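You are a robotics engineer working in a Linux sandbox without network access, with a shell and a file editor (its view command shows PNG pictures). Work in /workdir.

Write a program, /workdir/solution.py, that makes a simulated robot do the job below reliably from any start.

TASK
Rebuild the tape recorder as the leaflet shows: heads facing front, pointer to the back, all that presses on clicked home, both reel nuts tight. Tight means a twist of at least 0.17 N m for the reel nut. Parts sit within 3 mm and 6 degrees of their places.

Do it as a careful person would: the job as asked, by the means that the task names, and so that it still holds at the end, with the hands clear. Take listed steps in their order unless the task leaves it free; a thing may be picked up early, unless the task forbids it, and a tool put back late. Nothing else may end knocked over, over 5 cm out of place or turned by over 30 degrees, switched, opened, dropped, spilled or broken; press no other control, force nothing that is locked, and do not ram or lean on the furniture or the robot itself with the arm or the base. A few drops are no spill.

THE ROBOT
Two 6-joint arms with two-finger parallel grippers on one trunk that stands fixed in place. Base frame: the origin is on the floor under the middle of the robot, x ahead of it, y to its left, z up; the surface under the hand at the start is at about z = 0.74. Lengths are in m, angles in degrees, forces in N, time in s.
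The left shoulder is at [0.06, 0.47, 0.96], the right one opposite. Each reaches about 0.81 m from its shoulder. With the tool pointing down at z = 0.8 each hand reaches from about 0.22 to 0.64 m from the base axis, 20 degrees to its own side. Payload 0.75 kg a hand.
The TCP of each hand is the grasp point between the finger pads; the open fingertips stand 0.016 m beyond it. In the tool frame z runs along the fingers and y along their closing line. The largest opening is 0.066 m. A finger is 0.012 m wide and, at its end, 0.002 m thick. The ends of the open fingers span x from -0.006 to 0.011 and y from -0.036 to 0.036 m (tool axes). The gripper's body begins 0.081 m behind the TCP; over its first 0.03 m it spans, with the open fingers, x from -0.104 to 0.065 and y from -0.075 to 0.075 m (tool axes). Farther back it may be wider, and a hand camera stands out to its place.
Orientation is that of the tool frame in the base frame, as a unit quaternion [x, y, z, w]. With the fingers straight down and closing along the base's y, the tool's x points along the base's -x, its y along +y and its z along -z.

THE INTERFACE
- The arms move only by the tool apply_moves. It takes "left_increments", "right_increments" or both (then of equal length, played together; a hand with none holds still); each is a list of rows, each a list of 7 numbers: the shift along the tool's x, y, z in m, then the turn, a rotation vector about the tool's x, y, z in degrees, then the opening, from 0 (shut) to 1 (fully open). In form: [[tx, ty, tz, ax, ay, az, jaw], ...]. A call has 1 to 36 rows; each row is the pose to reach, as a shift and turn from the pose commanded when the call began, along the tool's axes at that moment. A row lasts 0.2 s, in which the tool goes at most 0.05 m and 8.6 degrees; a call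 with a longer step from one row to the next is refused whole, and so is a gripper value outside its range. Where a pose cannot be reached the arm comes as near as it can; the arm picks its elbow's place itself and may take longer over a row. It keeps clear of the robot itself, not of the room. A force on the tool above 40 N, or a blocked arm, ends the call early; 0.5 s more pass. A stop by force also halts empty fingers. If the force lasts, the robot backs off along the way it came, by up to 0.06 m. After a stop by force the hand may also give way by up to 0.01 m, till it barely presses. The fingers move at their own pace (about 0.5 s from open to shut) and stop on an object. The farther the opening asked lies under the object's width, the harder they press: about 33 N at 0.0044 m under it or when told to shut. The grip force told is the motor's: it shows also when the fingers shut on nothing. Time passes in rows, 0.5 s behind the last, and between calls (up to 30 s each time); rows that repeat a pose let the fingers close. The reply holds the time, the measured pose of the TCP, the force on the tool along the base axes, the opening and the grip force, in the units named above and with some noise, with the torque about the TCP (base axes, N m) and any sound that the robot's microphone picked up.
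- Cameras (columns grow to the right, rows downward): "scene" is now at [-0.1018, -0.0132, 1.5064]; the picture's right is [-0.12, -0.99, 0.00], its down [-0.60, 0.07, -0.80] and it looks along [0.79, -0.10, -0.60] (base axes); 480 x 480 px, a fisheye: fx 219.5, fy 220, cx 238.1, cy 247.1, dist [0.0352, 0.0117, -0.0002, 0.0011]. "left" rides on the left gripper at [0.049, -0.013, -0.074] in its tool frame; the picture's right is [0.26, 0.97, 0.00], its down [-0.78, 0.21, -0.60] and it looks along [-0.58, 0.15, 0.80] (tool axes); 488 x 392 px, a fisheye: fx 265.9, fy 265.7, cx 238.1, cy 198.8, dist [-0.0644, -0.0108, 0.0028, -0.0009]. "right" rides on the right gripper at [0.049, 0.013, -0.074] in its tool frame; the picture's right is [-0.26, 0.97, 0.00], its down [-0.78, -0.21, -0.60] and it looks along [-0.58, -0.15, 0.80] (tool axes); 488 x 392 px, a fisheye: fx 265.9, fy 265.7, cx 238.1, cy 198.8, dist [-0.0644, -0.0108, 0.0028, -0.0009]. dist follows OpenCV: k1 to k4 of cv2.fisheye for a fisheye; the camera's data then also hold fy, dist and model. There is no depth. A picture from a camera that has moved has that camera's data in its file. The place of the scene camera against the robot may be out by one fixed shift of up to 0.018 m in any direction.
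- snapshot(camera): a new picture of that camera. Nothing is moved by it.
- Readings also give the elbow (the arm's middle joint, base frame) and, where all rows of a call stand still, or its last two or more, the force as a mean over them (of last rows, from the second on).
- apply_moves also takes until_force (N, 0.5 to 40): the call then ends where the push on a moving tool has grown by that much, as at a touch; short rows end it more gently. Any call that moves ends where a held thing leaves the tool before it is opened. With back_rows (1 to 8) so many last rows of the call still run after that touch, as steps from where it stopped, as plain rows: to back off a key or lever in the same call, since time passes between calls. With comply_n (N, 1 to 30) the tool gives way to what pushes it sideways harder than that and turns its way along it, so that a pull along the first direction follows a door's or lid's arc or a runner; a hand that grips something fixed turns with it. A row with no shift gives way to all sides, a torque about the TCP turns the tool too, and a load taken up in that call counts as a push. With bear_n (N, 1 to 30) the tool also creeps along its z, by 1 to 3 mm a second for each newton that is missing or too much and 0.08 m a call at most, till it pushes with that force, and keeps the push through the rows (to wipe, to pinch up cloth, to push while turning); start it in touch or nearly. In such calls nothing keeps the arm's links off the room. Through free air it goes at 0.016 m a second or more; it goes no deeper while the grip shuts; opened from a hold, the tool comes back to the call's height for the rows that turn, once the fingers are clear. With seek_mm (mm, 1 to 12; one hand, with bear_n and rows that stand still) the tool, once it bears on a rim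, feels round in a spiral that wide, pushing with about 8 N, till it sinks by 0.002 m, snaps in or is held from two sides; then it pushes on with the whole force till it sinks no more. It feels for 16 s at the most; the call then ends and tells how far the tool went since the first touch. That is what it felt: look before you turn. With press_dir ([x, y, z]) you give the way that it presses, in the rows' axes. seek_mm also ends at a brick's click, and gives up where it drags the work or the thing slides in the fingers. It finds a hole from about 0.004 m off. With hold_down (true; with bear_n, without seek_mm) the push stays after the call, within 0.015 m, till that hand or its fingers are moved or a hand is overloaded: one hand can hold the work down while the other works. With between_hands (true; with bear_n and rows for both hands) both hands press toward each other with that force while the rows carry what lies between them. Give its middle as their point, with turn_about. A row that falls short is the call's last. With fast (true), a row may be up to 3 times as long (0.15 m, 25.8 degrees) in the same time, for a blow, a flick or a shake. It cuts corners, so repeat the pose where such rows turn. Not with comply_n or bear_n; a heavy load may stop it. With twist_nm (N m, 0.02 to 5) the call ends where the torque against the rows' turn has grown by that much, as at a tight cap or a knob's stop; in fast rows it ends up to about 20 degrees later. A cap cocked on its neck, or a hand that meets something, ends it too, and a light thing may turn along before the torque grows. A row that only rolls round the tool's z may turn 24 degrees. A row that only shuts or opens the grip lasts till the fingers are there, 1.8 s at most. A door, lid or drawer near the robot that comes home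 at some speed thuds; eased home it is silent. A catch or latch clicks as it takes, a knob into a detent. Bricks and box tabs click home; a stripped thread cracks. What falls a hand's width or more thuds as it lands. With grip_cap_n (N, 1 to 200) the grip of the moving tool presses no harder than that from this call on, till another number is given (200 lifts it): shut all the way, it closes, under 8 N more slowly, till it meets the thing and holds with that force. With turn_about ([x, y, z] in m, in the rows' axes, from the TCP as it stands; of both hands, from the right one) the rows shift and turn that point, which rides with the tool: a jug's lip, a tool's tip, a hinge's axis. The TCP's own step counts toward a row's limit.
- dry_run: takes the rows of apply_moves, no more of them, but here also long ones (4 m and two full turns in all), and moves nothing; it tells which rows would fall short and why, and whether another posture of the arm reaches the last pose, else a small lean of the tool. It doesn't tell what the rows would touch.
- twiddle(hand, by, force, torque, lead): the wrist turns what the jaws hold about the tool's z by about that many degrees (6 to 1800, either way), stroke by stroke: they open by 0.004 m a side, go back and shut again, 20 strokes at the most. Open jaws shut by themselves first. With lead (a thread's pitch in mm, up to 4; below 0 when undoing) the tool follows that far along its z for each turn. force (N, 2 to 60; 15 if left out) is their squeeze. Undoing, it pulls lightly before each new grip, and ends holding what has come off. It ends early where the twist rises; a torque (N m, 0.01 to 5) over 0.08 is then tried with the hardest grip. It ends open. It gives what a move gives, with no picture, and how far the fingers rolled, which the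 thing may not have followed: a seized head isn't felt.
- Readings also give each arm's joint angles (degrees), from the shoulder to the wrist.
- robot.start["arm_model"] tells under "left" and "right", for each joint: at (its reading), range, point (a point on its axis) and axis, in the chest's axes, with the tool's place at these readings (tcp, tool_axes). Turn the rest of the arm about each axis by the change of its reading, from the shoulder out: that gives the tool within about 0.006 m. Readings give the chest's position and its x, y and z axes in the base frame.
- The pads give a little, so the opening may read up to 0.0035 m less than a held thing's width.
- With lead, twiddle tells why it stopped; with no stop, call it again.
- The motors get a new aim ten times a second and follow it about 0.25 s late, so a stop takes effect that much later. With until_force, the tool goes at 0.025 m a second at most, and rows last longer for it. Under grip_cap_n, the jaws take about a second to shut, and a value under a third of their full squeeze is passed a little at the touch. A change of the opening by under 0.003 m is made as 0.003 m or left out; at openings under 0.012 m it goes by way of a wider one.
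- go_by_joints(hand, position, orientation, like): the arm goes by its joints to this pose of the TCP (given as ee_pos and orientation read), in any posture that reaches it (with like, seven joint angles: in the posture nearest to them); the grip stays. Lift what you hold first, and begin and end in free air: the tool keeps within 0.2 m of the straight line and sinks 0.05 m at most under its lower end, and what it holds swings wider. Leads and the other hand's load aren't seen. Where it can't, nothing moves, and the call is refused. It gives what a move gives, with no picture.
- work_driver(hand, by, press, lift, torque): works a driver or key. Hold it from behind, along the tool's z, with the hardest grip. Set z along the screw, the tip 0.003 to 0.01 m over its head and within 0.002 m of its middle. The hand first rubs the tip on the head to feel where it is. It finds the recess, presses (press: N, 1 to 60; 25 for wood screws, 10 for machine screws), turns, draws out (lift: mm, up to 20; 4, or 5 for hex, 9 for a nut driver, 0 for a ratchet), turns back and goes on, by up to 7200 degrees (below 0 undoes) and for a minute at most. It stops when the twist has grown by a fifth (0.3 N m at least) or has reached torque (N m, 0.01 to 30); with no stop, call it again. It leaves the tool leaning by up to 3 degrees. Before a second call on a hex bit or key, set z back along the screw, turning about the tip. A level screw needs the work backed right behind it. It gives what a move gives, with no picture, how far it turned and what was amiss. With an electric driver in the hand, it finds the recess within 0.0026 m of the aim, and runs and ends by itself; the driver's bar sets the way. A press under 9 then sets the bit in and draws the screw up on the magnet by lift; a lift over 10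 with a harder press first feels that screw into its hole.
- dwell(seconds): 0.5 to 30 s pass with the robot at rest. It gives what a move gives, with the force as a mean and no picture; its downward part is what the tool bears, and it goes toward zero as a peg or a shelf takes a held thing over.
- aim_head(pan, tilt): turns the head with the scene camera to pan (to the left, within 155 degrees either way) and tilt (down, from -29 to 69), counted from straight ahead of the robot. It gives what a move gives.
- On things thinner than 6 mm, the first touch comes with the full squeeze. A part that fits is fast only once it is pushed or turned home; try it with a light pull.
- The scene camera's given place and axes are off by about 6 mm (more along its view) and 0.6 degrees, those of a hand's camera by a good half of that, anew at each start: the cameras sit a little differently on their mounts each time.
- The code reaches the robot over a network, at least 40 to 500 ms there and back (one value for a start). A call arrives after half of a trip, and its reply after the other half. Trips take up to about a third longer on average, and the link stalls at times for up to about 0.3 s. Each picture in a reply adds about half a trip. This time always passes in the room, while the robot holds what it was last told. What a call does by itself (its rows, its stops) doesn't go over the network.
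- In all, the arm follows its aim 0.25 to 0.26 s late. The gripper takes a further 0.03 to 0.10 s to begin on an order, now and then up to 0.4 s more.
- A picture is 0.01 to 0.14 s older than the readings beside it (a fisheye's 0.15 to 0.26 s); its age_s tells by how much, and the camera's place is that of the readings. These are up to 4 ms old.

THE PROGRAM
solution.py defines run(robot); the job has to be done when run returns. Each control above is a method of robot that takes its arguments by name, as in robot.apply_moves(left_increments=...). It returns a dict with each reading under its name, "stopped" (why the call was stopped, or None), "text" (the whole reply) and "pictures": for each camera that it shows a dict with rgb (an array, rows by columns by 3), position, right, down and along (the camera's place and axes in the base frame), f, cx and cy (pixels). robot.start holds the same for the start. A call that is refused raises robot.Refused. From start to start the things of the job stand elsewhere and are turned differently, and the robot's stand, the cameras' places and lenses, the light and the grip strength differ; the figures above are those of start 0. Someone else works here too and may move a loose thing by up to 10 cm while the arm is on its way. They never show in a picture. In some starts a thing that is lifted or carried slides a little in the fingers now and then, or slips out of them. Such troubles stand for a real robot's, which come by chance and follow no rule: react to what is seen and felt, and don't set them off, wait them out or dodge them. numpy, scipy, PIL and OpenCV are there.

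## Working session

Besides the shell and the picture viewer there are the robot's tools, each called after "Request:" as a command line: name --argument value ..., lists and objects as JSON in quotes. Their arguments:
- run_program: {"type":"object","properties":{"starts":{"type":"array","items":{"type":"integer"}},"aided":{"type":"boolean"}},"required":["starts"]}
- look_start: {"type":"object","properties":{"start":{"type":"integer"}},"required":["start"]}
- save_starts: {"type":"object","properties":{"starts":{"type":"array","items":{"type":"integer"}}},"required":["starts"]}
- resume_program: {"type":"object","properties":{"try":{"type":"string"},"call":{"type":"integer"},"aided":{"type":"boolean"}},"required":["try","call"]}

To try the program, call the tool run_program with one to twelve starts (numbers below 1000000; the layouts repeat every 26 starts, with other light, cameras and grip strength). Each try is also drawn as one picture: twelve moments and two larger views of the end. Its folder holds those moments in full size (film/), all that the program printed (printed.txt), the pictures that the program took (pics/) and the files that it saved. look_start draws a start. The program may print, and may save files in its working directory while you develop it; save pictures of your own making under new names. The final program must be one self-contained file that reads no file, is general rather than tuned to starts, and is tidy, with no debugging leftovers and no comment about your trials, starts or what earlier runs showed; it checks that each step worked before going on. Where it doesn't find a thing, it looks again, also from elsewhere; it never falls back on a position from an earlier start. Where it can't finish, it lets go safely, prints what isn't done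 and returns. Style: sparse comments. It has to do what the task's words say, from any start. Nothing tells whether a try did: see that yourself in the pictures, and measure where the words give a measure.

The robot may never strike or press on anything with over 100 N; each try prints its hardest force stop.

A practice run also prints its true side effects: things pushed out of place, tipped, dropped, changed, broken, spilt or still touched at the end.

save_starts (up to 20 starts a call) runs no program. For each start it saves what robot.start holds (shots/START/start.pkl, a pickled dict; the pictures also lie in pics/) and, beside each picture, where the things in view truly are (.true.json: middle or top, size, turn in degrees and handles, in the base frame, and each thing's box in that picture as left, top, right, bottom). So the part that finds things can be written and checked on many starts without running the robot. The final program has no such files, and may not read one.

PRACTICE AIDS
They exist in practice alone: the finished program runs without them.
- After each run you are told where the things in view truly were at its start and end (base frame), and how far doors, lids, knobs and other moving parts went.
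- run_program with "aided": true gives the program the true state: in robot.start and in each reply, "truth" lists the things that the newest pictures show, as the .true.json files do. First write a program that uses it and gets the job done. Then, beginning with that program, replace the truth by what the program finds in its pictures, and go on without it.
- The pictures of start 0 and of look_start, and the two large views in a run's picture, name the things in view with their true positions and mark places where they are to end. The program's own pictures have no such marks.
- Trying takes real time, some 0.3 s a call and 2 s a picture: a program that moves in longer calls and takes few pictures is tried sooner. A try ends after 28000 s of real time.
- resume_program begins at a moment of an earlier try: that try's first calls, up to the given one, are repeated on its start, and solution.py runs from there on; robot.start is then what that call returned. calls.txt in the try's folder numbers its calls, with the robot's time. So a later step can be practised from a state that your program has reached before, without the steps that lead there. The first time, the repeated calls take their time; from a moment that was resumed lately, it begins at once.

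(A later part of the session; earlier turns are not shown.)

Request:
run_program --starts '[0,26,52,78]' --aided true

```text
start 0: the program ran to its end; ended at 158 s after 91 calls; force stops 1, the hardest at 41 N; side effects: none; picture: runs/008_start0/film.png
truly, at the start (base frame, m): guide roller middle [0.326, 0.126, 0.758], turned 139.0 degrees; guide roller middle [0.378, -0.23, 0.758], turned 173.0 degrees; rubber pinch roller middle [0.386, -0.134, 0.758], turned -13.0 degrees; reel platform middle [0.603, 0.327, 0.757], turned -5.0 degrees; reel platform middle [0.305, -0.246, 0.757], turned -42.0 degrees; red tape reel middle [0.542, 0.443, 0.765], turned -110.0 degrees; empty silver reel middle [0.543, -0.193, 0.765], turned -70.0 degrees; black erase head middle [0.447, 0.417, 0.759], turned 32.0 degrees; red record head middle [0.422, 0.377, 0.766], turned -90.0 degrees; blue play head middle [0.422, 0.453, 0.766], turned -90.0 degrees; head cover middle [0.291, 0.285, 0.758], turned -101.0 degrees; roller cap middle [0.527, -0.061, 0.756], turned 76.0 degrees; roller cap middle [0.311, 0.014, 0.756], turned -33.0 degrees; roller cap middle [0.448, -0.236, 0.756], turned -58.0 degrees; speed knob middle [0.264, 0.064, 0.751], turned 87.0 degrees; reel nut middle [0.332, -0.095, 0.758], turned -90.0 degrees
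truly, at the end (base frame, m): guide roller middle [0.447, 0.241, 0.838], turned 122.0 degrees; guide roller middle [0.378, -0.23, 0.758], turned 173.0 degrees; rubber pinch roller middle [0.386, -0.134, 0.758], turned -13.0 degrees; reel platform middle [0.603, 0.327, 0.757], turned -5.0 degrees; reel platform middle [0.305, -0.246, 0.757], turned -42.0 degrees; red tape reel middle [0.542, 0.443, 0.765], turned -110.0 degrees; empty silver reel middle [0.543, -0.193, 0.765], turned -70.0 degrees; black erase head middle [0.447, 0.417, 0.759], turned 32.0 degrees; red record head middle [0.422, 0.377, 0.766], turned -90.0 degrees; blue play head middle [0.422, 0.453, 0.766], turned -90.0 degrees; head cover middle [0.291, 0.285, 0.758], turned -101.0 degrees; roller cap middle [0.447, 0.241, 0.851], turned -74.0 degrees; roller cap middle [0.448, -0.236, 0.756], turned -58.0 degrees; speed knob middle [0.264, 0.064, 0.751], turned 87.0 degrees; reel nut middle [0.332, -0.095, 0.758], turned -90.0 degrees; reel nut middle [0.332, -0.157, 0.758], turned -90.0 degrees
real 311 cpu 2 calls 91

start 26: the program ran to its end; ended at 137 s after 72 calls; force stops 1, the hardest at 41 N; side effects: none; picture: runs/008_start26/film.png
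truly, at the start (base frame, m): guide roller middle [0.326, 0.126, 0.758], turned 139.0 degrees; guide roller middle [0.378, -0.23, 0.758], turned 173.0 degrees; rubber pinch roller middle [0.386, -0.134, 0.758], turned -13.0 degrees; reel platform middle [0.603, 0.327, 0.757], turned -5.0 degrees; reel platform middle [0.305, -0.246, 0.757], turned -42.0 degrees; red tape reel middle [0.542, 0.443, 0.765], turned -110.0 degrees; empty silver reel middle [0.543, -0.193, 0.765], turned -70.0 degrees; black erase head middle [0.447, 0.417, 0.759], turned 32.0 degrees; red record head middle [0.422, 0.377, 0.766], turned -90.0 degrees; blue play head middle [0.422, 0.453, 0.766], turned -90.0 degrees; head cover middle [0.291, 0.285, 0.758], turned -101.0 degrees; roller cap middle [0.527, -0.061, 0.756], turned 76.0 degrees; roller cap middle [0.311, 0.014, 0.756], turned -33.0 degrees; roller cap middle [0.448, -0.236, 0.756], turned -58.0 degrees; speed knob middle [0.264, 0.064, 0.751], turned 87.0 degrees; reel nut middle [0.332, -0.095, 0.758], turned -90.0 degrees
truly, at the end (base frame, m): guide roller middle [0.326, 0.126, 0.758], turned 139.0 degrees; guide roller middle [0.378, -0.23, 0.758], turned 173.0 degrees; rubber pinch roller middle [0.386, -0.134, 0.758], turned -13.0 degrees; reel platform middle [0.603, 0.327, 0.757], turned -5.0 degrees; reel platform middle [0.305, -0.246, 0.757], turned -42.0 degrees; red tape reel middle [0.542, 0.443, 0.765], turned -110.0 degrees; empty silver reel middle [0.543, -0.193, 0.765], turned -70.0 degrees; red record head middle [0.425, 0.133, 0.834], turned -89.0 degrees; blue play head middle [0.385, 0.092, 0.832], turned -86.0 degrees; head cover middle [0.291, 0.285, 0.758], turned -101.0 degrees; roller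 cap middle [0.311, 0.014, 0.756], turned -33.0 degrees; roller cap middle [0.448, -0.236, 0.756], turned -58.0 degrees; speed knob middle [0.264, 0.064, 0.751], turned 87.0 degrees; reel nut middle [0.332, -0.095, 0.758], turned -90.0 degrees; reel nut middle [0.332, -0.157, 0.758], turned -90.0 degrees; tape recorder deck middle [0.477, 0.125, 0.803], turned -90.0 degrees
real 300 cpu 2 calls 72

start 52: the program ran to its end; ended at 91 s after 47 calls; force stops 0; side effects: recorder guide0 is still touched; picture: runs/008_start52/film.png
truly, at the start (base frame, m): guide roller middle [0.326, 0.126, 0.758], turned 139.0 degrees; guide roller middle [0.378, -0.23, 0.758], turned 173.0 degrees; rubber pinch roller middle [0.386, -0.134, 0.758], turned -13.0 degrees; reel platform middle [0.603, 0.327, 0.757], turned -5.0 degrees; reel platform middle [0.305, -0.246, 0.757], turned -42.0 degrees; red tape reel middle [0.542, 0.443, 0.765], turned -110.0 degrees; empty silver reel middle [0.543, -0.193, 0.765], turned -70.0 degrees; black erase head middle [0.447, 0.417, 0.759], turned 32.0 degrees; red record head middle [0.422, 0.377, 0.766], turned -90.0 degrees; blue play head middle [0.422, 0.453, 0.766], turned -90.0 degrees; head cover middle [0.291, 0.285, 0.758], turned -101.0 degrees; roller cap middle [0.527, -0.061, 0.756], turned 76.0 degrees; roller cap middle [0.311, 0.014, 0.756], turned -33.0 degrees; speed knob middle [0.264, 0.064, 0.751], turned 87.0 degrees; reel nut middle [0.332, -0.095, 0.758], turned -90.0 degrees; reel nut middle [0.332, -0.157, 0.758], turned -90.0 degrees
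truly, at the end (base frame, m): guide roller middle [0.327, 0.128, 0.831], turned 139.0 degrees; guide roller middle [0.378, -0.23, 0.758], turned 173.0 degrees; rubber pinch roller middle [0.386, -0.134, 0.758], turned -13.0 degrees; reel platform middle [0.305, -0.246, 0.757], turned -42.0 degrees; red tape reel middle [0.542, 0.443, 0.765], turned -110.0 degrees; empty silver reel middle [0.543, -0.193, 0.765], turned -70.0 degrees; blue play head middle [0.422, 0.453, 0.766], turned -90.0 degrees; head cover middle [0.431, 0.133, 0.844], turned -96.0 degrees; roller cap middle [0.311, 0.014, 0.756], turned -33.0 degrees; roller cap middle [0.448, -0.236, 0.756], turned -58.0 degrees; speed knob middle [0.264, 0.064, 0.751], turned 87.0 degrees; reel nut middle [0.332, -0.095, 0.758], turned -90.0 degrees; reel nut middle [0.332, -0.157, 0.758], turned -90.0 degrees; teal job board middle [0.447, 0.125, 0.753], turned -90.0 degrees; tape recorder deck middle [0.477, 0.125, 0.803], turned -90.0 degrees
real 150 cpu 2 calls 47

start 78: the program ran to its end; ended at 111 s after 56 calls; force stops 0; side effects: none; picture: runs/008_start78/film.png
truly, at the start (base frame, m): guide roller middle [0.326, 0.126, 0.758], turned 139.0 degrees; guide roller middle [0.378, -0.23, 0.758], turned 173.0 degrees; rubber pinch roller middle [0.386, -0.134, 0.758], turned -13.0 degrees; reel platform middle [0.603, 0.327, 0.757], turned -5.0 degrees; reel platform middle [0.305, -0.246, 0.757], turned -42.0 degrees; red tape reel middle [0.542, 0.443, 0.765], turned -110.0 degrees; empty silver reel middle [0.543, -0.193, 0.765], turned -70.0 degrees; black erase head middle [0.447, 0.417, 0.759], turned 32.0 degrees; red record head middle [0.422, 0.377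, 0.766], turned -90.0 degrees; blue play head middle [0.422, 0.453, 0.766], turned -90.0 degrees; head cover middle [0.291, 0.285, 0.758], turned -101.0 degrees; roller cap middle [0.527, -0.061, 0.756], turned 76.0 degrees; roller cap middle [0.311, 0.014, 0.756], turned -33.0 degrees; roller cap middle [0.448, -0.236, 0.756], turned -58.0 degrees; speed knob middle [0.264, 0.064, 0.751], turned 87.0 degrees; reel nut middle [0.332, -0.095, 0.758], turned -90.0 degrees
truly, at the end (base frame, m): guide roller middle [0.326, 0.126, 0.758], turned 139.0 degrees; guide roller middle [0.378, -0.23, 0.758], turned 173.0 degrees; rubber pinch roller middle [0.386, -0.134, 0.758], turned -13.0 degrees; reel platform middle [0.609, 0.316, 0.757], turned -5.0 degrees; reel platform middle [0.305, -0.246, 0.757], turned -42.0 degrees; red tape reel middle [0.53, 0.193, 0.826], turned -120.0 degrees; empty silver reel middle [0.543, -0.193, 0.765], turned -70.0 degrees; black erase head middle [0.447, 0.417, 0.759], turned 32.0 degrees; red record head middle [0.422, 0.377, 0.766], turned -90.0 degrees; head cover middle [0.291, 0.285, 0.758], turned -101.0 degrees; roller cap middle [0.311, 0.014, 0.756], turned -33.0 degrees; roller cap middle [0.448, -0.236, 0.756], turned -58.0 degrees; speed knob middle [0.264, 0.064, 0.751], turned 87.0 degrees; reel nut middle [0.332, -0.095, 0.758], turned -90.0 degrees; reel nut middle [0.332, -0.157, 0.758], turned -90.0 degrees; tape recorder deck middle [0.477, 0.125, 0.803], turned -90.0 degrees
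real 220 cpu 2 calls 56
```

```bash
cd /workdir; cat runs/008_start0/out.txt | cut -c1-330
```

```text
left 0.8686732033709574
right 0.9048653047509014
 miss [ 0.95  0.58 -1.74  0.05  0.08  0.35]
3 cal left sup 0.89 corr [-1.2   0.07 -0.66 -0.03  0.11  0.15] drift [-0.18  0.04 -0.18 -0.    0.05  0.04]
 miss [-0.12 -0.35  0.74  0.21  0.05 -0.18]
5 cal left sup 0.85 corr [ 0.86  0.34  0.04  0.02 -0.15  0.03] drift [ 0.15  0.24 -0.09  0.   -0.04  0.04]
8 pre guide roller left sup 0.73 corr [ 0.28  0.8  -0.3  -0.01 -0.14  0.04] drift [ 0.34  0.28 -0.12 -0.04 -0.13  0.02]
 part [-151.05    0.96   -0.01] 0.61
  settle ['8.3', '1.1', '0.7'] [ 0.5   0.44  0.26  0.36 -0.    0.08]
11 at tool [-147.37    2.07   18.31] F [ 1.2 -1.4  1.1] open 33.0 sq 0 | 
  miss [-0.32  1.11 -1.69  0.06 -0.13 -0.38]
12 shut tool [-147.58    2.17   18.01] F [ 0.58 -1.17  1.55] open 18.8 sq 33 | 
14 up tool [-146.55    1.92   88.6 ] F [ 0.1 -2.3 -3.9] open 18.8 sq 33 | 
18 over guide roller sup 0.81 corr [-0.35 -0.81  0.46 -0.05  0.06 -0.14] held [-0.66  0.5   0.16 -2.2  -1.13 -0.15] 0.71
  settle ['8.8', '0.8'] [ 0.14 -0.52  0.56  0.09 -0.18 -0.16]
21 peck [-0.28  0.5  23.38] [ 0.46 -0.07 17.94] tool [-26.57 115.01 116.26] F [ 1.5 -1.5  3.6] open 18.8 sq 33 | 
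24 peck [ 0.72  0.67 24.21] [ 0.92  0.17 16.67] tool [-26.07 115.22 114.99] F [0.9 0.3 2.8] open 18.8 sq 33 | 
27 peck [ 0.95 -0.32 22.96] [ 0.6   0.09 17.19] tool [-26.36 115.14 115.5 ] F [ 1.1 -0.9  3. ] open 18.8 sq 33 | 
30 peck [ 0.44  0.26 24.24] [ 0.81  0.45 17.65] tool [-26.25 115.51 115.98] F [ 1.7 -0.7  3.2] open 18.8 sq 33 | 
33 peck [-0.83 -0.28 23.14] [ 0.5  -0.18 16.66] tool [-26.48 114.92 114.97] F [ 2.2 -0.9  3.6] open 18.8 sq 33 | 
36 peck [ 0.79  0.02 23.48] [ 0.71 -0.14 17.12] tool [-26.3  115.   115.44] F [ 1.3 -0.2  2.7] open 18.8 sq 33 | 
39 peck [ 1.59 -0.33 23.45] [ 0.82  0.24 16.81] tool [-26.14 115.24 115.12] F [ 1.4 -0.3  3.3] open 18.8 sq 33 | 
42 peck [-0.4   0.27 23.86] [ 0.78  0.4  18.13] tool [-26.27 115.5  116.46] F [ 1.5 -2.4  2.8] open 18.8 sq 33 | 
  settle ['3.9', '0.4'] [-0.33  0.25  0.15 -0.03 -0.13 -0.17]
[ 1.22  0.25 23.34]
45 seek [ 1.04 -0.59 -0.49] 6.5s tool [-26.24 114.62  97.88] F [-1.49  1.47  8.34] open 18.8 sq 34 | stopped in row 3 (left hand): it sank and bears again, or is held from two sides; the commanded pose is now the measured one
46 relax [ 0.99 -0.31  0.71] tool [-26.25 114.92  99.07] F [ 3.2 -2.2 -5. ] open 18.8 sq 32 | 
47 back [ 2.85 -1.07 35.53] tool [-24.56 114.32 133.93] F [ 0.3 -0.4 -4.5] open 18.8 sq 33 | 
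  settle ['12.9', '2.9'] [-0.43  0.16 -0.4   0.12  0.07  0.05]
[-0.45  2.2  22.81]
50 seek [ 1.26 -0.54 -0.29] 3.7s tool [-25.82 114.59  98.04] F [-2.58  1.81  5.56] open 18.8 sq 33 | stopped in row 3 (left hand): it sank and bears again, or is held from two sides; the commanded pose is now the measured one
51 relax [ 0.99 -0.2   0.03] tool [-26.09 114.91  98.37] F [ 1.5 -1.4 -3.8] open 18.8 sq 33 | 
52 back [ 0.25  0.86 30.53] tool [-26.81 115.96 128.86] F [ 0.5  0.4 -5.1] open 18.8 sq 33 | 
  settle ['8.0', '1.0'] [ 0.28  0.67  0.66 -0.12 -0.01  0.38]
[-2.72  0.61 23.85]
54 seek [ 1.31 -0.6  -0.82] 10.1s tool [-25.62 114.67  97.5 ] F [ 0.06 -0.02  9.27] open 18.8 sq 33 | stopped in row 3 (left hand): it sank and bears again, or is held from two sides; the commanded pose is now the measured one
55 in sup 0.75 corr [ 0.07  0.38 -0.18 -0.08  0.08  0.01] held [-0.01  0.11 -0.21 -0.83 -1.52 -0.07] 0.71
57 open tool [-23.46 113.4  102.32] F [ 0.01 -0.49 -4.51] open 25.8 sq 0 | 
58 away tool [-20.79 110.56 154.48] F [-0.1 -0.5 -4.6] open 25.8 sq 0 | 
59 after guide roller left sup 0.74 corr [-0.05 -0.29 -0.08  0.06 -0.03 -0.06] drift [-0.11 -0.33 -0.09 -0.06 -0.01 -0.11]
   truth (array([-29.5, 116. ,  86.7]), 122.0, 0)
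62 pre cap left sup 0.71 corr [-0.15  0.44 -0.28  0.07 -0.09  0.05] drift [ 0.03  0.09 -0.1  -0.   -0.07 -0.05]
 part [-166.47 -111.05    0.02] 0.63
  settle ['8.6', '0.9'] [-0.16 -0.7   0.5  -0.06  0.03  0.09]
64 at tool [-162.73 -111.74   20.12] F [-0.8 -0.4  3.2] open 28.7 sq 0 | 
  miss [-0.26 -0.69  1.1  -0.09 -0.04  0.11]
65 shut tool [-162.92 -111.33   19.34] F [-0.06 -0.22  2.43] open 13.9 sq 33 | 
67 up tool [-162.64 -111.54   88.53] F [ 0.5  0.9 -4.1] open 13.9 sq 33 | 
71 over cap sup 0.79 corr [-0.18 -0.19  0.06 -0.03 -0.01  0.  ] held [ 1.91  0.01  0.48  1.05  6.1  -0.27] 0.27
  settle ['5.6', '3.1', '1.8', '0.4'] [-0.27 -0.16 -0.19 -0.04 -0.01  0.08]
75 seek [ 0.72 -0.45 -0.13] 15.0s tool [-27.2  114.52 114.78] F [ 1.12 -0.88  9.36] open 13.9 sq 33 | stopped in row 3 (left hand): it sank and bears again, or is held from two sides; the commanded pose is now the measured one
76 push 15 [ 1.02 -0.72 -0.47] tool [-26.93 114.29 114.45] F [-0.02  0.48  8.11] open 13.9 sq 33 | 
77 push 20 [ 0.9  -0.55 -1.23] tool [-27.01 114.41 113.68] F [-4.5   2.89 14.36] open 13.9 sq 33 | 
78 in sup 0.78 corr [0.01 0.07 0.25 0.02 0.03 0.06] held [ 2.11 -0.47  0.19 -1.82 -7.49  0.03] 0.58
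80 open tool [-22.63 111.92 121.08] F [ 0.8  -0.38 -3.83] open 20.7 sq 0 | 
81 away tool [-17.38 108.08 175.06] F [ 0.8 -0.7 -4.3] open 20.7 sq 0 | 
82 after cap left sup 0.75 corr [-0.23 -0.03 -0.82 -0.05 -0.03 -0.09] drift [-0.27 -0.14 -0.53 -0.05 -0.06 -0.06]
   truth (array([-29.5, 116. , 101.7]), -74.0, 0)
  settle ['17.5', '0.2'] [-0.09 -0.11 -0.17  0.2   0.1  -0.13]
85 thumb 10 [0.06 0.26 0.9 ] tool [-26.18 114.89 121.4 ] F [ 1.42 -0.53 19.44] open 0.0 sq 26 | heard: snap
86 thumb 18 [0.16 0.35 0.79] tool [-26.08 114.98 121.29] F [ 4.15 -2.9  25.9 ] open 0.0 sq 26 | 
87 thumb 26 [0.57 0.45 0.41] tool [-25.67 115.08 120.91] F [-2.29  0.72 36.27] open 0.0 sq 26 | 
88 thumb 32 [1.01 0.84 1.92] tool [-25.23 115.47 122.42] F [ 0.45 -0.32 41.02] open 0.0 sq 0 | stops so far: 1, the hardest at 41 N / stopped in row 3 (left hand): the force on the tool passed its limit at 41 N (the readings are from after the stop); the commanded pose is now the measured one
91  left sup 0.80 corr [-0.76 -0.02  0.09  0.04 -0.02  0.03] drift [-0.65 -0.1  -0.37 -0.01 -0.07 -0.02]
   truth (array([-29.5, 116. ,  99.7]), -74.0, 0)
```

```bash
cd /workdir && for s in 26 52 78; do echo == $s; tail -n +7 runs/008_start$s/out.txt | grep -v " miss\|settle" | sed 's/stopped in row . (left hand): //; s/; the commanded pose is now the measured one/ [reset]/' | cut -c1-300; done
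```

```text
== 26
8 pre red head left sup 0.72 corr [ 2.46  0.66  0.59 -0.26 -0.12  0.26] drift [ 0.62  0.12  0.09 -0.14 -0.12  0.14]
 part [-51.52 252.94   9.59] 0.69
10 at tool [-48.6  252.83  32.44] F [ 0.7 -1.   3.4] open 26.0 sq 0 | 
11 shut tool [-49.07 252.26  31.91] F [ 0.31 -0.26  3.39] open 14.8 sq 33 | 
13 up tool [-47.45 252.58 102.09] F [ 0.8  0.6 -5. ] open 14.8 sq 33 | 
17 over red head sup 0.86 corr [-1.22 -0.07 -0.51  0.11 -0.16 -0.24] held [-0.   -0.48 -0.18  0.44 -0.77  0.34] 0.53
19 seek [-0.16  0.09 -0.21] 13.8s tool [-46.72   8.26  99.63] F [ 0.92 -0.85  9.46] open 14.8 sq 33 | heard: snap / it sank and bears again, or is held from two sides [reset]
20 in sup 0.86 corr [ 0.23 -0.18 -0.47  0.05 -0.04 -0.02] held [ 0.09 -0.14 -0.21 -0.06  0.18  0.21] 0.50
   truth (array([-51.5,   8. ,  82.7]), -89.0, 0)
21 push 14 [ 0.14 -0.03 -0.83] tool [-46.44   8.12  99.01] F [-5.19  4.45  3.83] open 14.8 sq 33 | 
22 push 19 [ 0.24 -0.13 -1.03] tool [-46.34   8.02  98.81] F [-0.31  0.11 12.03] open 14.8 sq 32 | 
23 in sup 0.87 corr [-0.08  0.03  0.33  0.01 -0.01  0.  ] held [ 0.11 -0.13 -0.23 -0.13  0.22  0.29] 0.50
25 open tool [-43.72   5.34 107.43] F [ 1.78 -1.61 -4.36] open 22.0 sq 0 | 
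26 away tool [-40.     1.33 162.6 ] F [ 0.7  0.4 -4. ] open 21.8 sq 0 | 
27 after red head left sup 0.84 corr [-0.66  0.21 -0.49 -0.05 -0.03 -0.04] drift [-0.32  0.1  -0.37 -0.02 -0.18 -0.08]
   truth (array([-51.5,   7. ,  82.7]), -89.0, 3)
32 thumb 10 [0.14 1.46 0.21] tool [-45.86   9.46 111.51] F [-0.09  0.49 19.8 ] open 0.0 sq 26 | 
33 thumb 18 [ 0.15  1.47 -0.07] tool [-45.85   9.47 111.23] F [-4.12  4.29 27.4 ] open 0.0 sq 26 | 
34 thumb 26 [ 0.14  1.48 -0.28] tool [-45.86   9.48 111.02] F [-5.38  4.85 31.82] open 0.0 sq 25 | 
35 thumb 32 [-0.26  0.46  1.38] tool [-46.26   8.46 112.68] F [-0.52  0.61 38.89] open 0.0 sq 0 | stops so far: 1, the hardest at 41 N / the force on the tool passed its limit at 41 N (the readings are from after the stop) [reset]
38  left sup 0.77 corr [-0.46  0.2  -1.1   0.09  0.15 -0.01] drift [-0.65  0.31 -1.37  0.04 -0.03 -0.06]
   truth (array([-51.5,   8. ,  82.7]), -89.0, 2)
41 pre blue head left sup 0.85 corr [ 1.25  0.12  1.7  -0.05  0.35 -0.  ] drift [-0.08  0.24  0.32 -0.    0.27 -0.04]
 part [-51.55 328.64   9.59] 0.85
44 at tool [-54.66 324.09  32.15] F [ 0.2 -0.2  2.9] open 30.0 sq 0 | stops so far: 1, the hardest at 41 N
45 shut tool [-54.45 324.71  31.87] F [0.5  0.27 2.94] open 17.2 sq 33 | stops so far: 1, the hardest at 41 N
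47 up tool [-50.01 324.88 101.3 ] F [ 2.5  0.8 -4.2] open 17.2 sq 33 | stops so far: 1, the hardest at 41 N
51 over blue head sup 0.73 corr [-0.23  0.41  0.05  0.06 -0.22  0.15] held [ 2.4  -0.19 -0.78  0.18 -0.45 -0.4 ] 0.71
53 seek [ 3.7  -3.91  8.23] 17.8s tool [-48.54 -31.97 107.43] F [-0.46  0.26  9.77] open 17.2 sq 33 | stops so far: 1, the hardest at 41 N
54 in sup 0.72 corr [-0.13  0.31  0.21  0.03  0.03 -0.  ] held [ 0.02  0.02 -0.1   0.9   0.77  1.31] 0.68
   truth (array([-48.5, -27. ,  90.7]), -93.0, 1)
55 push 14 [ 3.65 -3.88  8.32] tool [-48.5  -32.02 107.52] F [-5.33  4.4  16.9 ] open 17.2 sq 33 | stops so far: 1, the hardest at 41 N
56 push 19 [ 3.6  -4.    7.86] tool [-48.49 -32.2  107.04] F [-5.77  4.95 22.47] open 17.2 sq 33 | stops so far: 1, the hardest at 41 N
57 in sup 0.70 corr [-0.08  0.48  0.43 -0.   -0.03  0.04] held [ 0.01  0.08 -0.3   0.88  0.46  0.99] 0.62
59 open tool [-43.48 -36.34 111.84] F [ 2.31 -2.35  0.3 ] open 24.2 sq 0 | stops so far: 1, the hardest at 41 N
60 away tool [-40.06 -38.01 154.34] F [ 0.9 -1.5 -3.9] open 24.2 sq 0 | stops so far: 1, the hardest at 41 N
61 after blue head left sup 0.70 corr [-0.19 -0.35 -1.04 -0.06  0.08 -0.11] drift [-0.45  0.65 -0.22 -0.01  0.1  -0.  ]
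   truth (array([-91.5, -33. ,  80.7]), -86.0, 180)
66 thumb 10 [ -4.58   4.54 -17.03] tool [-54.58 -21.46  94.27] F [ 1.99 -2.41  6.61] open 0.0 sq 24 | stops so far: 1, the hardest at 41 N
67 thumb 18 [ -4.59   4.54 -17.04] tool [-54.59 -21.46  94.26] F [ 2.61 -3.96  7.23] open 0.0 sq 24 | stops so far: 1, the hardest at 41 N
68 thumb 26 [ -4.58   4.45 -17.22] tool [-54.58 -21.55  94.08] F [-0.8  -0.04 13.55] open 0.0 sq 25 | stops so far: 1, the hardest at 41 N
69 thumb 32 [ -4.57   4.35 -17.51] tool [-54.57 -21.65  93.79] F [-1.71  0.97 21.46] open 0.0 sq 24 | stops so far: 1, the hardest at 41 N
72  left sup 0.72 corr [ 0.45  0.48 -0.49  0.24 -0.05  0.01] drift [ 0.06  1.29 -0.76  0.21  0.05  0.  ]
   truth (array([-91.5, -33. ,  80.7]), -86.0, 180)
== 52
8 pre cover left sup 0.69 corr [-0.15  0.38 -0.55  0.11  0.04 -0.04] drift [-0.68  0.23 -0.91  0.1   0.04 -0.03]
 part [-185.82  160.08    0.12] 0.93
11 at tool [-187.39  156.72   19.56] F [ 0.8 -1.7  2.6] open 52.1 sq 0 | 
12 shut tool [-188.16  156.95   19.19] F [ 0.04 -0.47  4.04] open 37.3 sq 31 | 
14 up tool [-189.35  157.19   89.02] F [ 0.1 -1.3 -5.6] open 37.3 sq 31 | 
18 over cover sup 0.88 corr [-1.44 -0.13  1.4  -0.17 -0.19  0.03] held [-0.48 -0.36  0.13  1.7   0.34  0.05] 0.89
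22 seek [-2.55 -0.6   1.36] 8.5s tool [-55.13   5.21 107.38] F [ 0.45 -0.83  8.29] open 37.3 sq 31 | it sank and bears again, or is held from two sides [reset]
23 in sup 0.84 corr [ 0.34 -0.2  -0.21  0.04 -0.    0.04] held [ 0.47 -0.1  -0.33  0.43  2.2   0.  ] 0.90
   truth (array([-51.5,   8. ,  95.7]), -90.0, 3)
24 push 14 [-1.99 -0.73  0.78] tool [-54.61   4.99 106.78] F [-4.6   4.73  6.52] open 37.3 sq 31 | 
25 push 19 [-2.04 -0.9   0.4 ] tool [-54.69   4.79 106.4 ] F [-1.16  1.51 13.37] open 37.3 sq 31 | 
26 in sup 0.84 corr [-0.11  0.21  0.22  0.02  0.    0.02] held [ 0.48 -0.11 -0.33  0.49  2.22 -0.  ] 0.90
28 open tool [-51.2    2.12 112.24] F [ 0.47 -0.11 -3.98] open 44.6 sq 1 | 
29 away tool [-48.33  -1.71 165.44] F [ 0.  -0.1 -5.7] open 44.2 sq 0 | 
30 after cover left sup 0.65 corr [ 0.11 -0.1  -0.38 -0.03  0.08 -0.07] drift [-0.22  0.13 -0.12 -0.01 -0.   -0.02]
   truth (array([-47.5,   8. ,  98.7]), -94.0, 6)
33 thumb 10 [-0.89  0.96 -2.01] tool [-48.89   8.96 115.69] F [-6.11  5.19 15.03] open 0.0 sq 22 | 
34 thumb 18 [-0.85  0.87 -2.06] tool [-48.85   8.87 115.64] F [-2.07  2.02 15.65] open 0.0 sq 22 | 
35 thumb 26 [-0.75  0.77 -2.36] tool [-48.75   8.77 115.34] F [-1.25  0.46 26.37] open 0.0 sq 22 | 
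36 thumb 32 [-0.56  0.87 -2.67] tool [-48.56   8.87 115.03] F [ 4.47 -5.02 37.44] open 0.0 sq 21 | 
39  left sup 0.73 corr [ 2.1   0.73 -0.06  0.02 -0.04 -0.05] drift [ 1.55  0.68 -0.11  0.01 -0.04 -0.08]
   truth (array([-45.5,   8. ,  92.7]), -96.0, 7)
42 pre guide roller left sup 0.69 corr [ 1.93  0.17 -0.16  0.04  0.12  0.12] drift [ 2.49  0.64 -0.19  0.    0.09 -0.01]
 part [-150.95    1.2    -0.01] 0.72
44 at tool [-146.32    2.02   19.53] F [ 0.5 -0.1  3.6] open 33.0 sq 0 | 
45 shut tool [-146.31    2.01   19.24] F [ 1.44 -0.33  2.31] open 18.8 sq 31 | 
47 up tool [-145.77    3.47   91.09] F [ 0.   0.6 -4.9] open 18.8 sq 31 | 
== 78
8 pre platform left sup 0.64 corr [ 0.84 -0.89  1.97  0.18 -0.18  0.02] drift [ 0.17  0.05  0.43  0.13 -0.1   0.05]
 part [125.82 202.01   0.07] 0.70
12 at tool [129.88 201.14  29.48] F [-5.9  2.   8.8] open 66.0 sq 0 | 
13 shut tool [130.84 205.36  29.8 ] F [-4.7   2.38  9.29] open 0.0 sq 26 | 
15 up tool [132.08 204.45  99.12] F [ 1.5 -0.1 -4.3] open 0.0 sq 26 | 
19 over platform sup 0.82 corr [-0.69  0.64 -0.29 -0.36 -0.16 -0.12] held [ 0.25 -0.24  0.1   0.44  5.24 -0.25] 0.04
24 seek [-15.27 -11.76 -11.84] 15.1s tool [39.11 55.18 87.37] F [-0.25  0.28  8.61] open 0.0 sq 26 | it sank and bears again, or is held from two sides [reset]
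25 seek [-10.44 -14.93 -11.96] 17.7s tool [43.28 52.65 87.31] F [-0.78  0.31  9.91] open 0.0 sq 26 | 
26 in sup 0.67 corr [ 0.5  -0.35 -0.05  0.11  0.2   0.03] held [-2.53 -0.08  0.2   2.55  2.58 -1.03] 0.04
   truth (array([132.5, 191. ,   5.7]), -5.0, 0)
27 push 14 [-10.04 -15.04 -12.56] tool [43.9  52.22 86.69] F [-2.12  0.94 14.01] open 0.0 sq 26 | 
28 push 19 [-10.27 -14.8  -12.83] tool [43.75 52.25 86.41] F [-5.35  2.99 19.84] open 0.0 sq 26 | 
30 open tool [46.95 49.75 89.53] F [-0.5  -0.77 -1.77] open 6.0 sq 0 | 
31 away tool [ 52.64  49.71 136.15] F [ 0.5  0.3 -4.8] open 6.0 sq 0 | 
32 after platform left sup 0.84 corr [-0.4   0.13 -0.72 -0.04 -0.21 -0.04] drift [-0.1  -0.05 -0.36 -0.08 -0.18 -0.05]
   truth (array([132.5, 191. ,   5.7]), -5.0, 0)
36 pre red reel left sup 0.95 corr [ 0.79 -0.38  0.77  0.03  0.06  0.17] drift [ 0.3  -0.16  0.14 -0.04 -0.09  0.09]
 part [ 65.3  318.62   9.12] 0.46
39 at tool [ 68.43 317.97  26.96] F [1.6 1.  3.8] open 66.0 sq 0 | 
40 shut tool [ 69.33 316.85  26.92] F [-2.08  0.36  3.48] open 54.1 sq 33 | 
42 up tool [ 66.71 316.97  92.41] F [ 3.  -0.5 -4.5] open 54.1 sq 33 | 
46 over red reel sup 0.80 corr [-0.8   0.85  0.11 -0.16 -0.04 -0.13] held [ 0.12  0.09 -0.31 -0.22 -1.34  0.01] 0.54
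51 seek [  1.06   0.14 -11.25] 6.0s tool [57.39 65.52 87.14] F [-0.29  0.2   5.61] open 54.1 sq 33 | it sank and bears again, or is held from two sides [reset]
52 in sup 0.76 corr [ 0.5   0.15  0.35 -0.1   0.09 -0.02] held [ 0.11 -0.06 -0.14 -0.11  0.7  -0.2 ] 0.47
   truth (array([53.5, 68. , 75.7]), -120.0, 1)
54 open tool [58.56 65.28 88.49] F [ 6.37 -3.73 -3.23] open 61.1 sq 0 | 
55 away tool [ 60.44  63.79 137.23] F [ 1.3 -1.2 -4.1] open 61.1 sq 0 | 
56 after red reel left sup 0.67 corr [-0.52 -0.26 -0.4   0.08 -0.15  0.05] drift [-0.24  0.06  0.15 -0.11 -0.14  0.02]
   truth (array([53.5, 68. , 74.7]), -120.0, 0)
```

```bash
cd /workdir && ls && wc -l src/*.py exp/*.py && cat build.sh
```

```text
a1.py
a2.py
ba.py
build.sh
cal_d.py
cal_d2.py
cal_d3.py
cal_f.py
cal_p.py
cal_p2.py
cal_p3.py
cam0.py
deck.pkl
deck2.pkl
deck3.pkl
exp
finger.pkl
kin0.py
lib.py
mont.py
parts.pkl
pics
runs
servo_data.py
shots
solution.py
src
start0
t_kp.py
t_kp2.py
t_loc.py
t_loc2.py
util.py
v
  207 src/arm.py
   66 src/dev.py
   62 src/geom.py
   86 src/locate.py
   99 src/models.py
  216 src/solids.py
   29 exp/base.py
  131 exp/common.py
   34 exp/e1.py
   31 exp/e2.py
   56 exp/e3.py
   34 exp/e4.py
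   71 exp/e5.py
 1122 total
#!/bin/bash
# usage: build.sh file...   (core modules are put first, the dev wrapper last)
cd /workdir
cat src/geom.py src/solids.py src/models.py src/arm.py src/locate.py "$@" src/dev.py > solution.py
python -c "import ast;ast.parse(open('/workdir/solution.py').read())"
```

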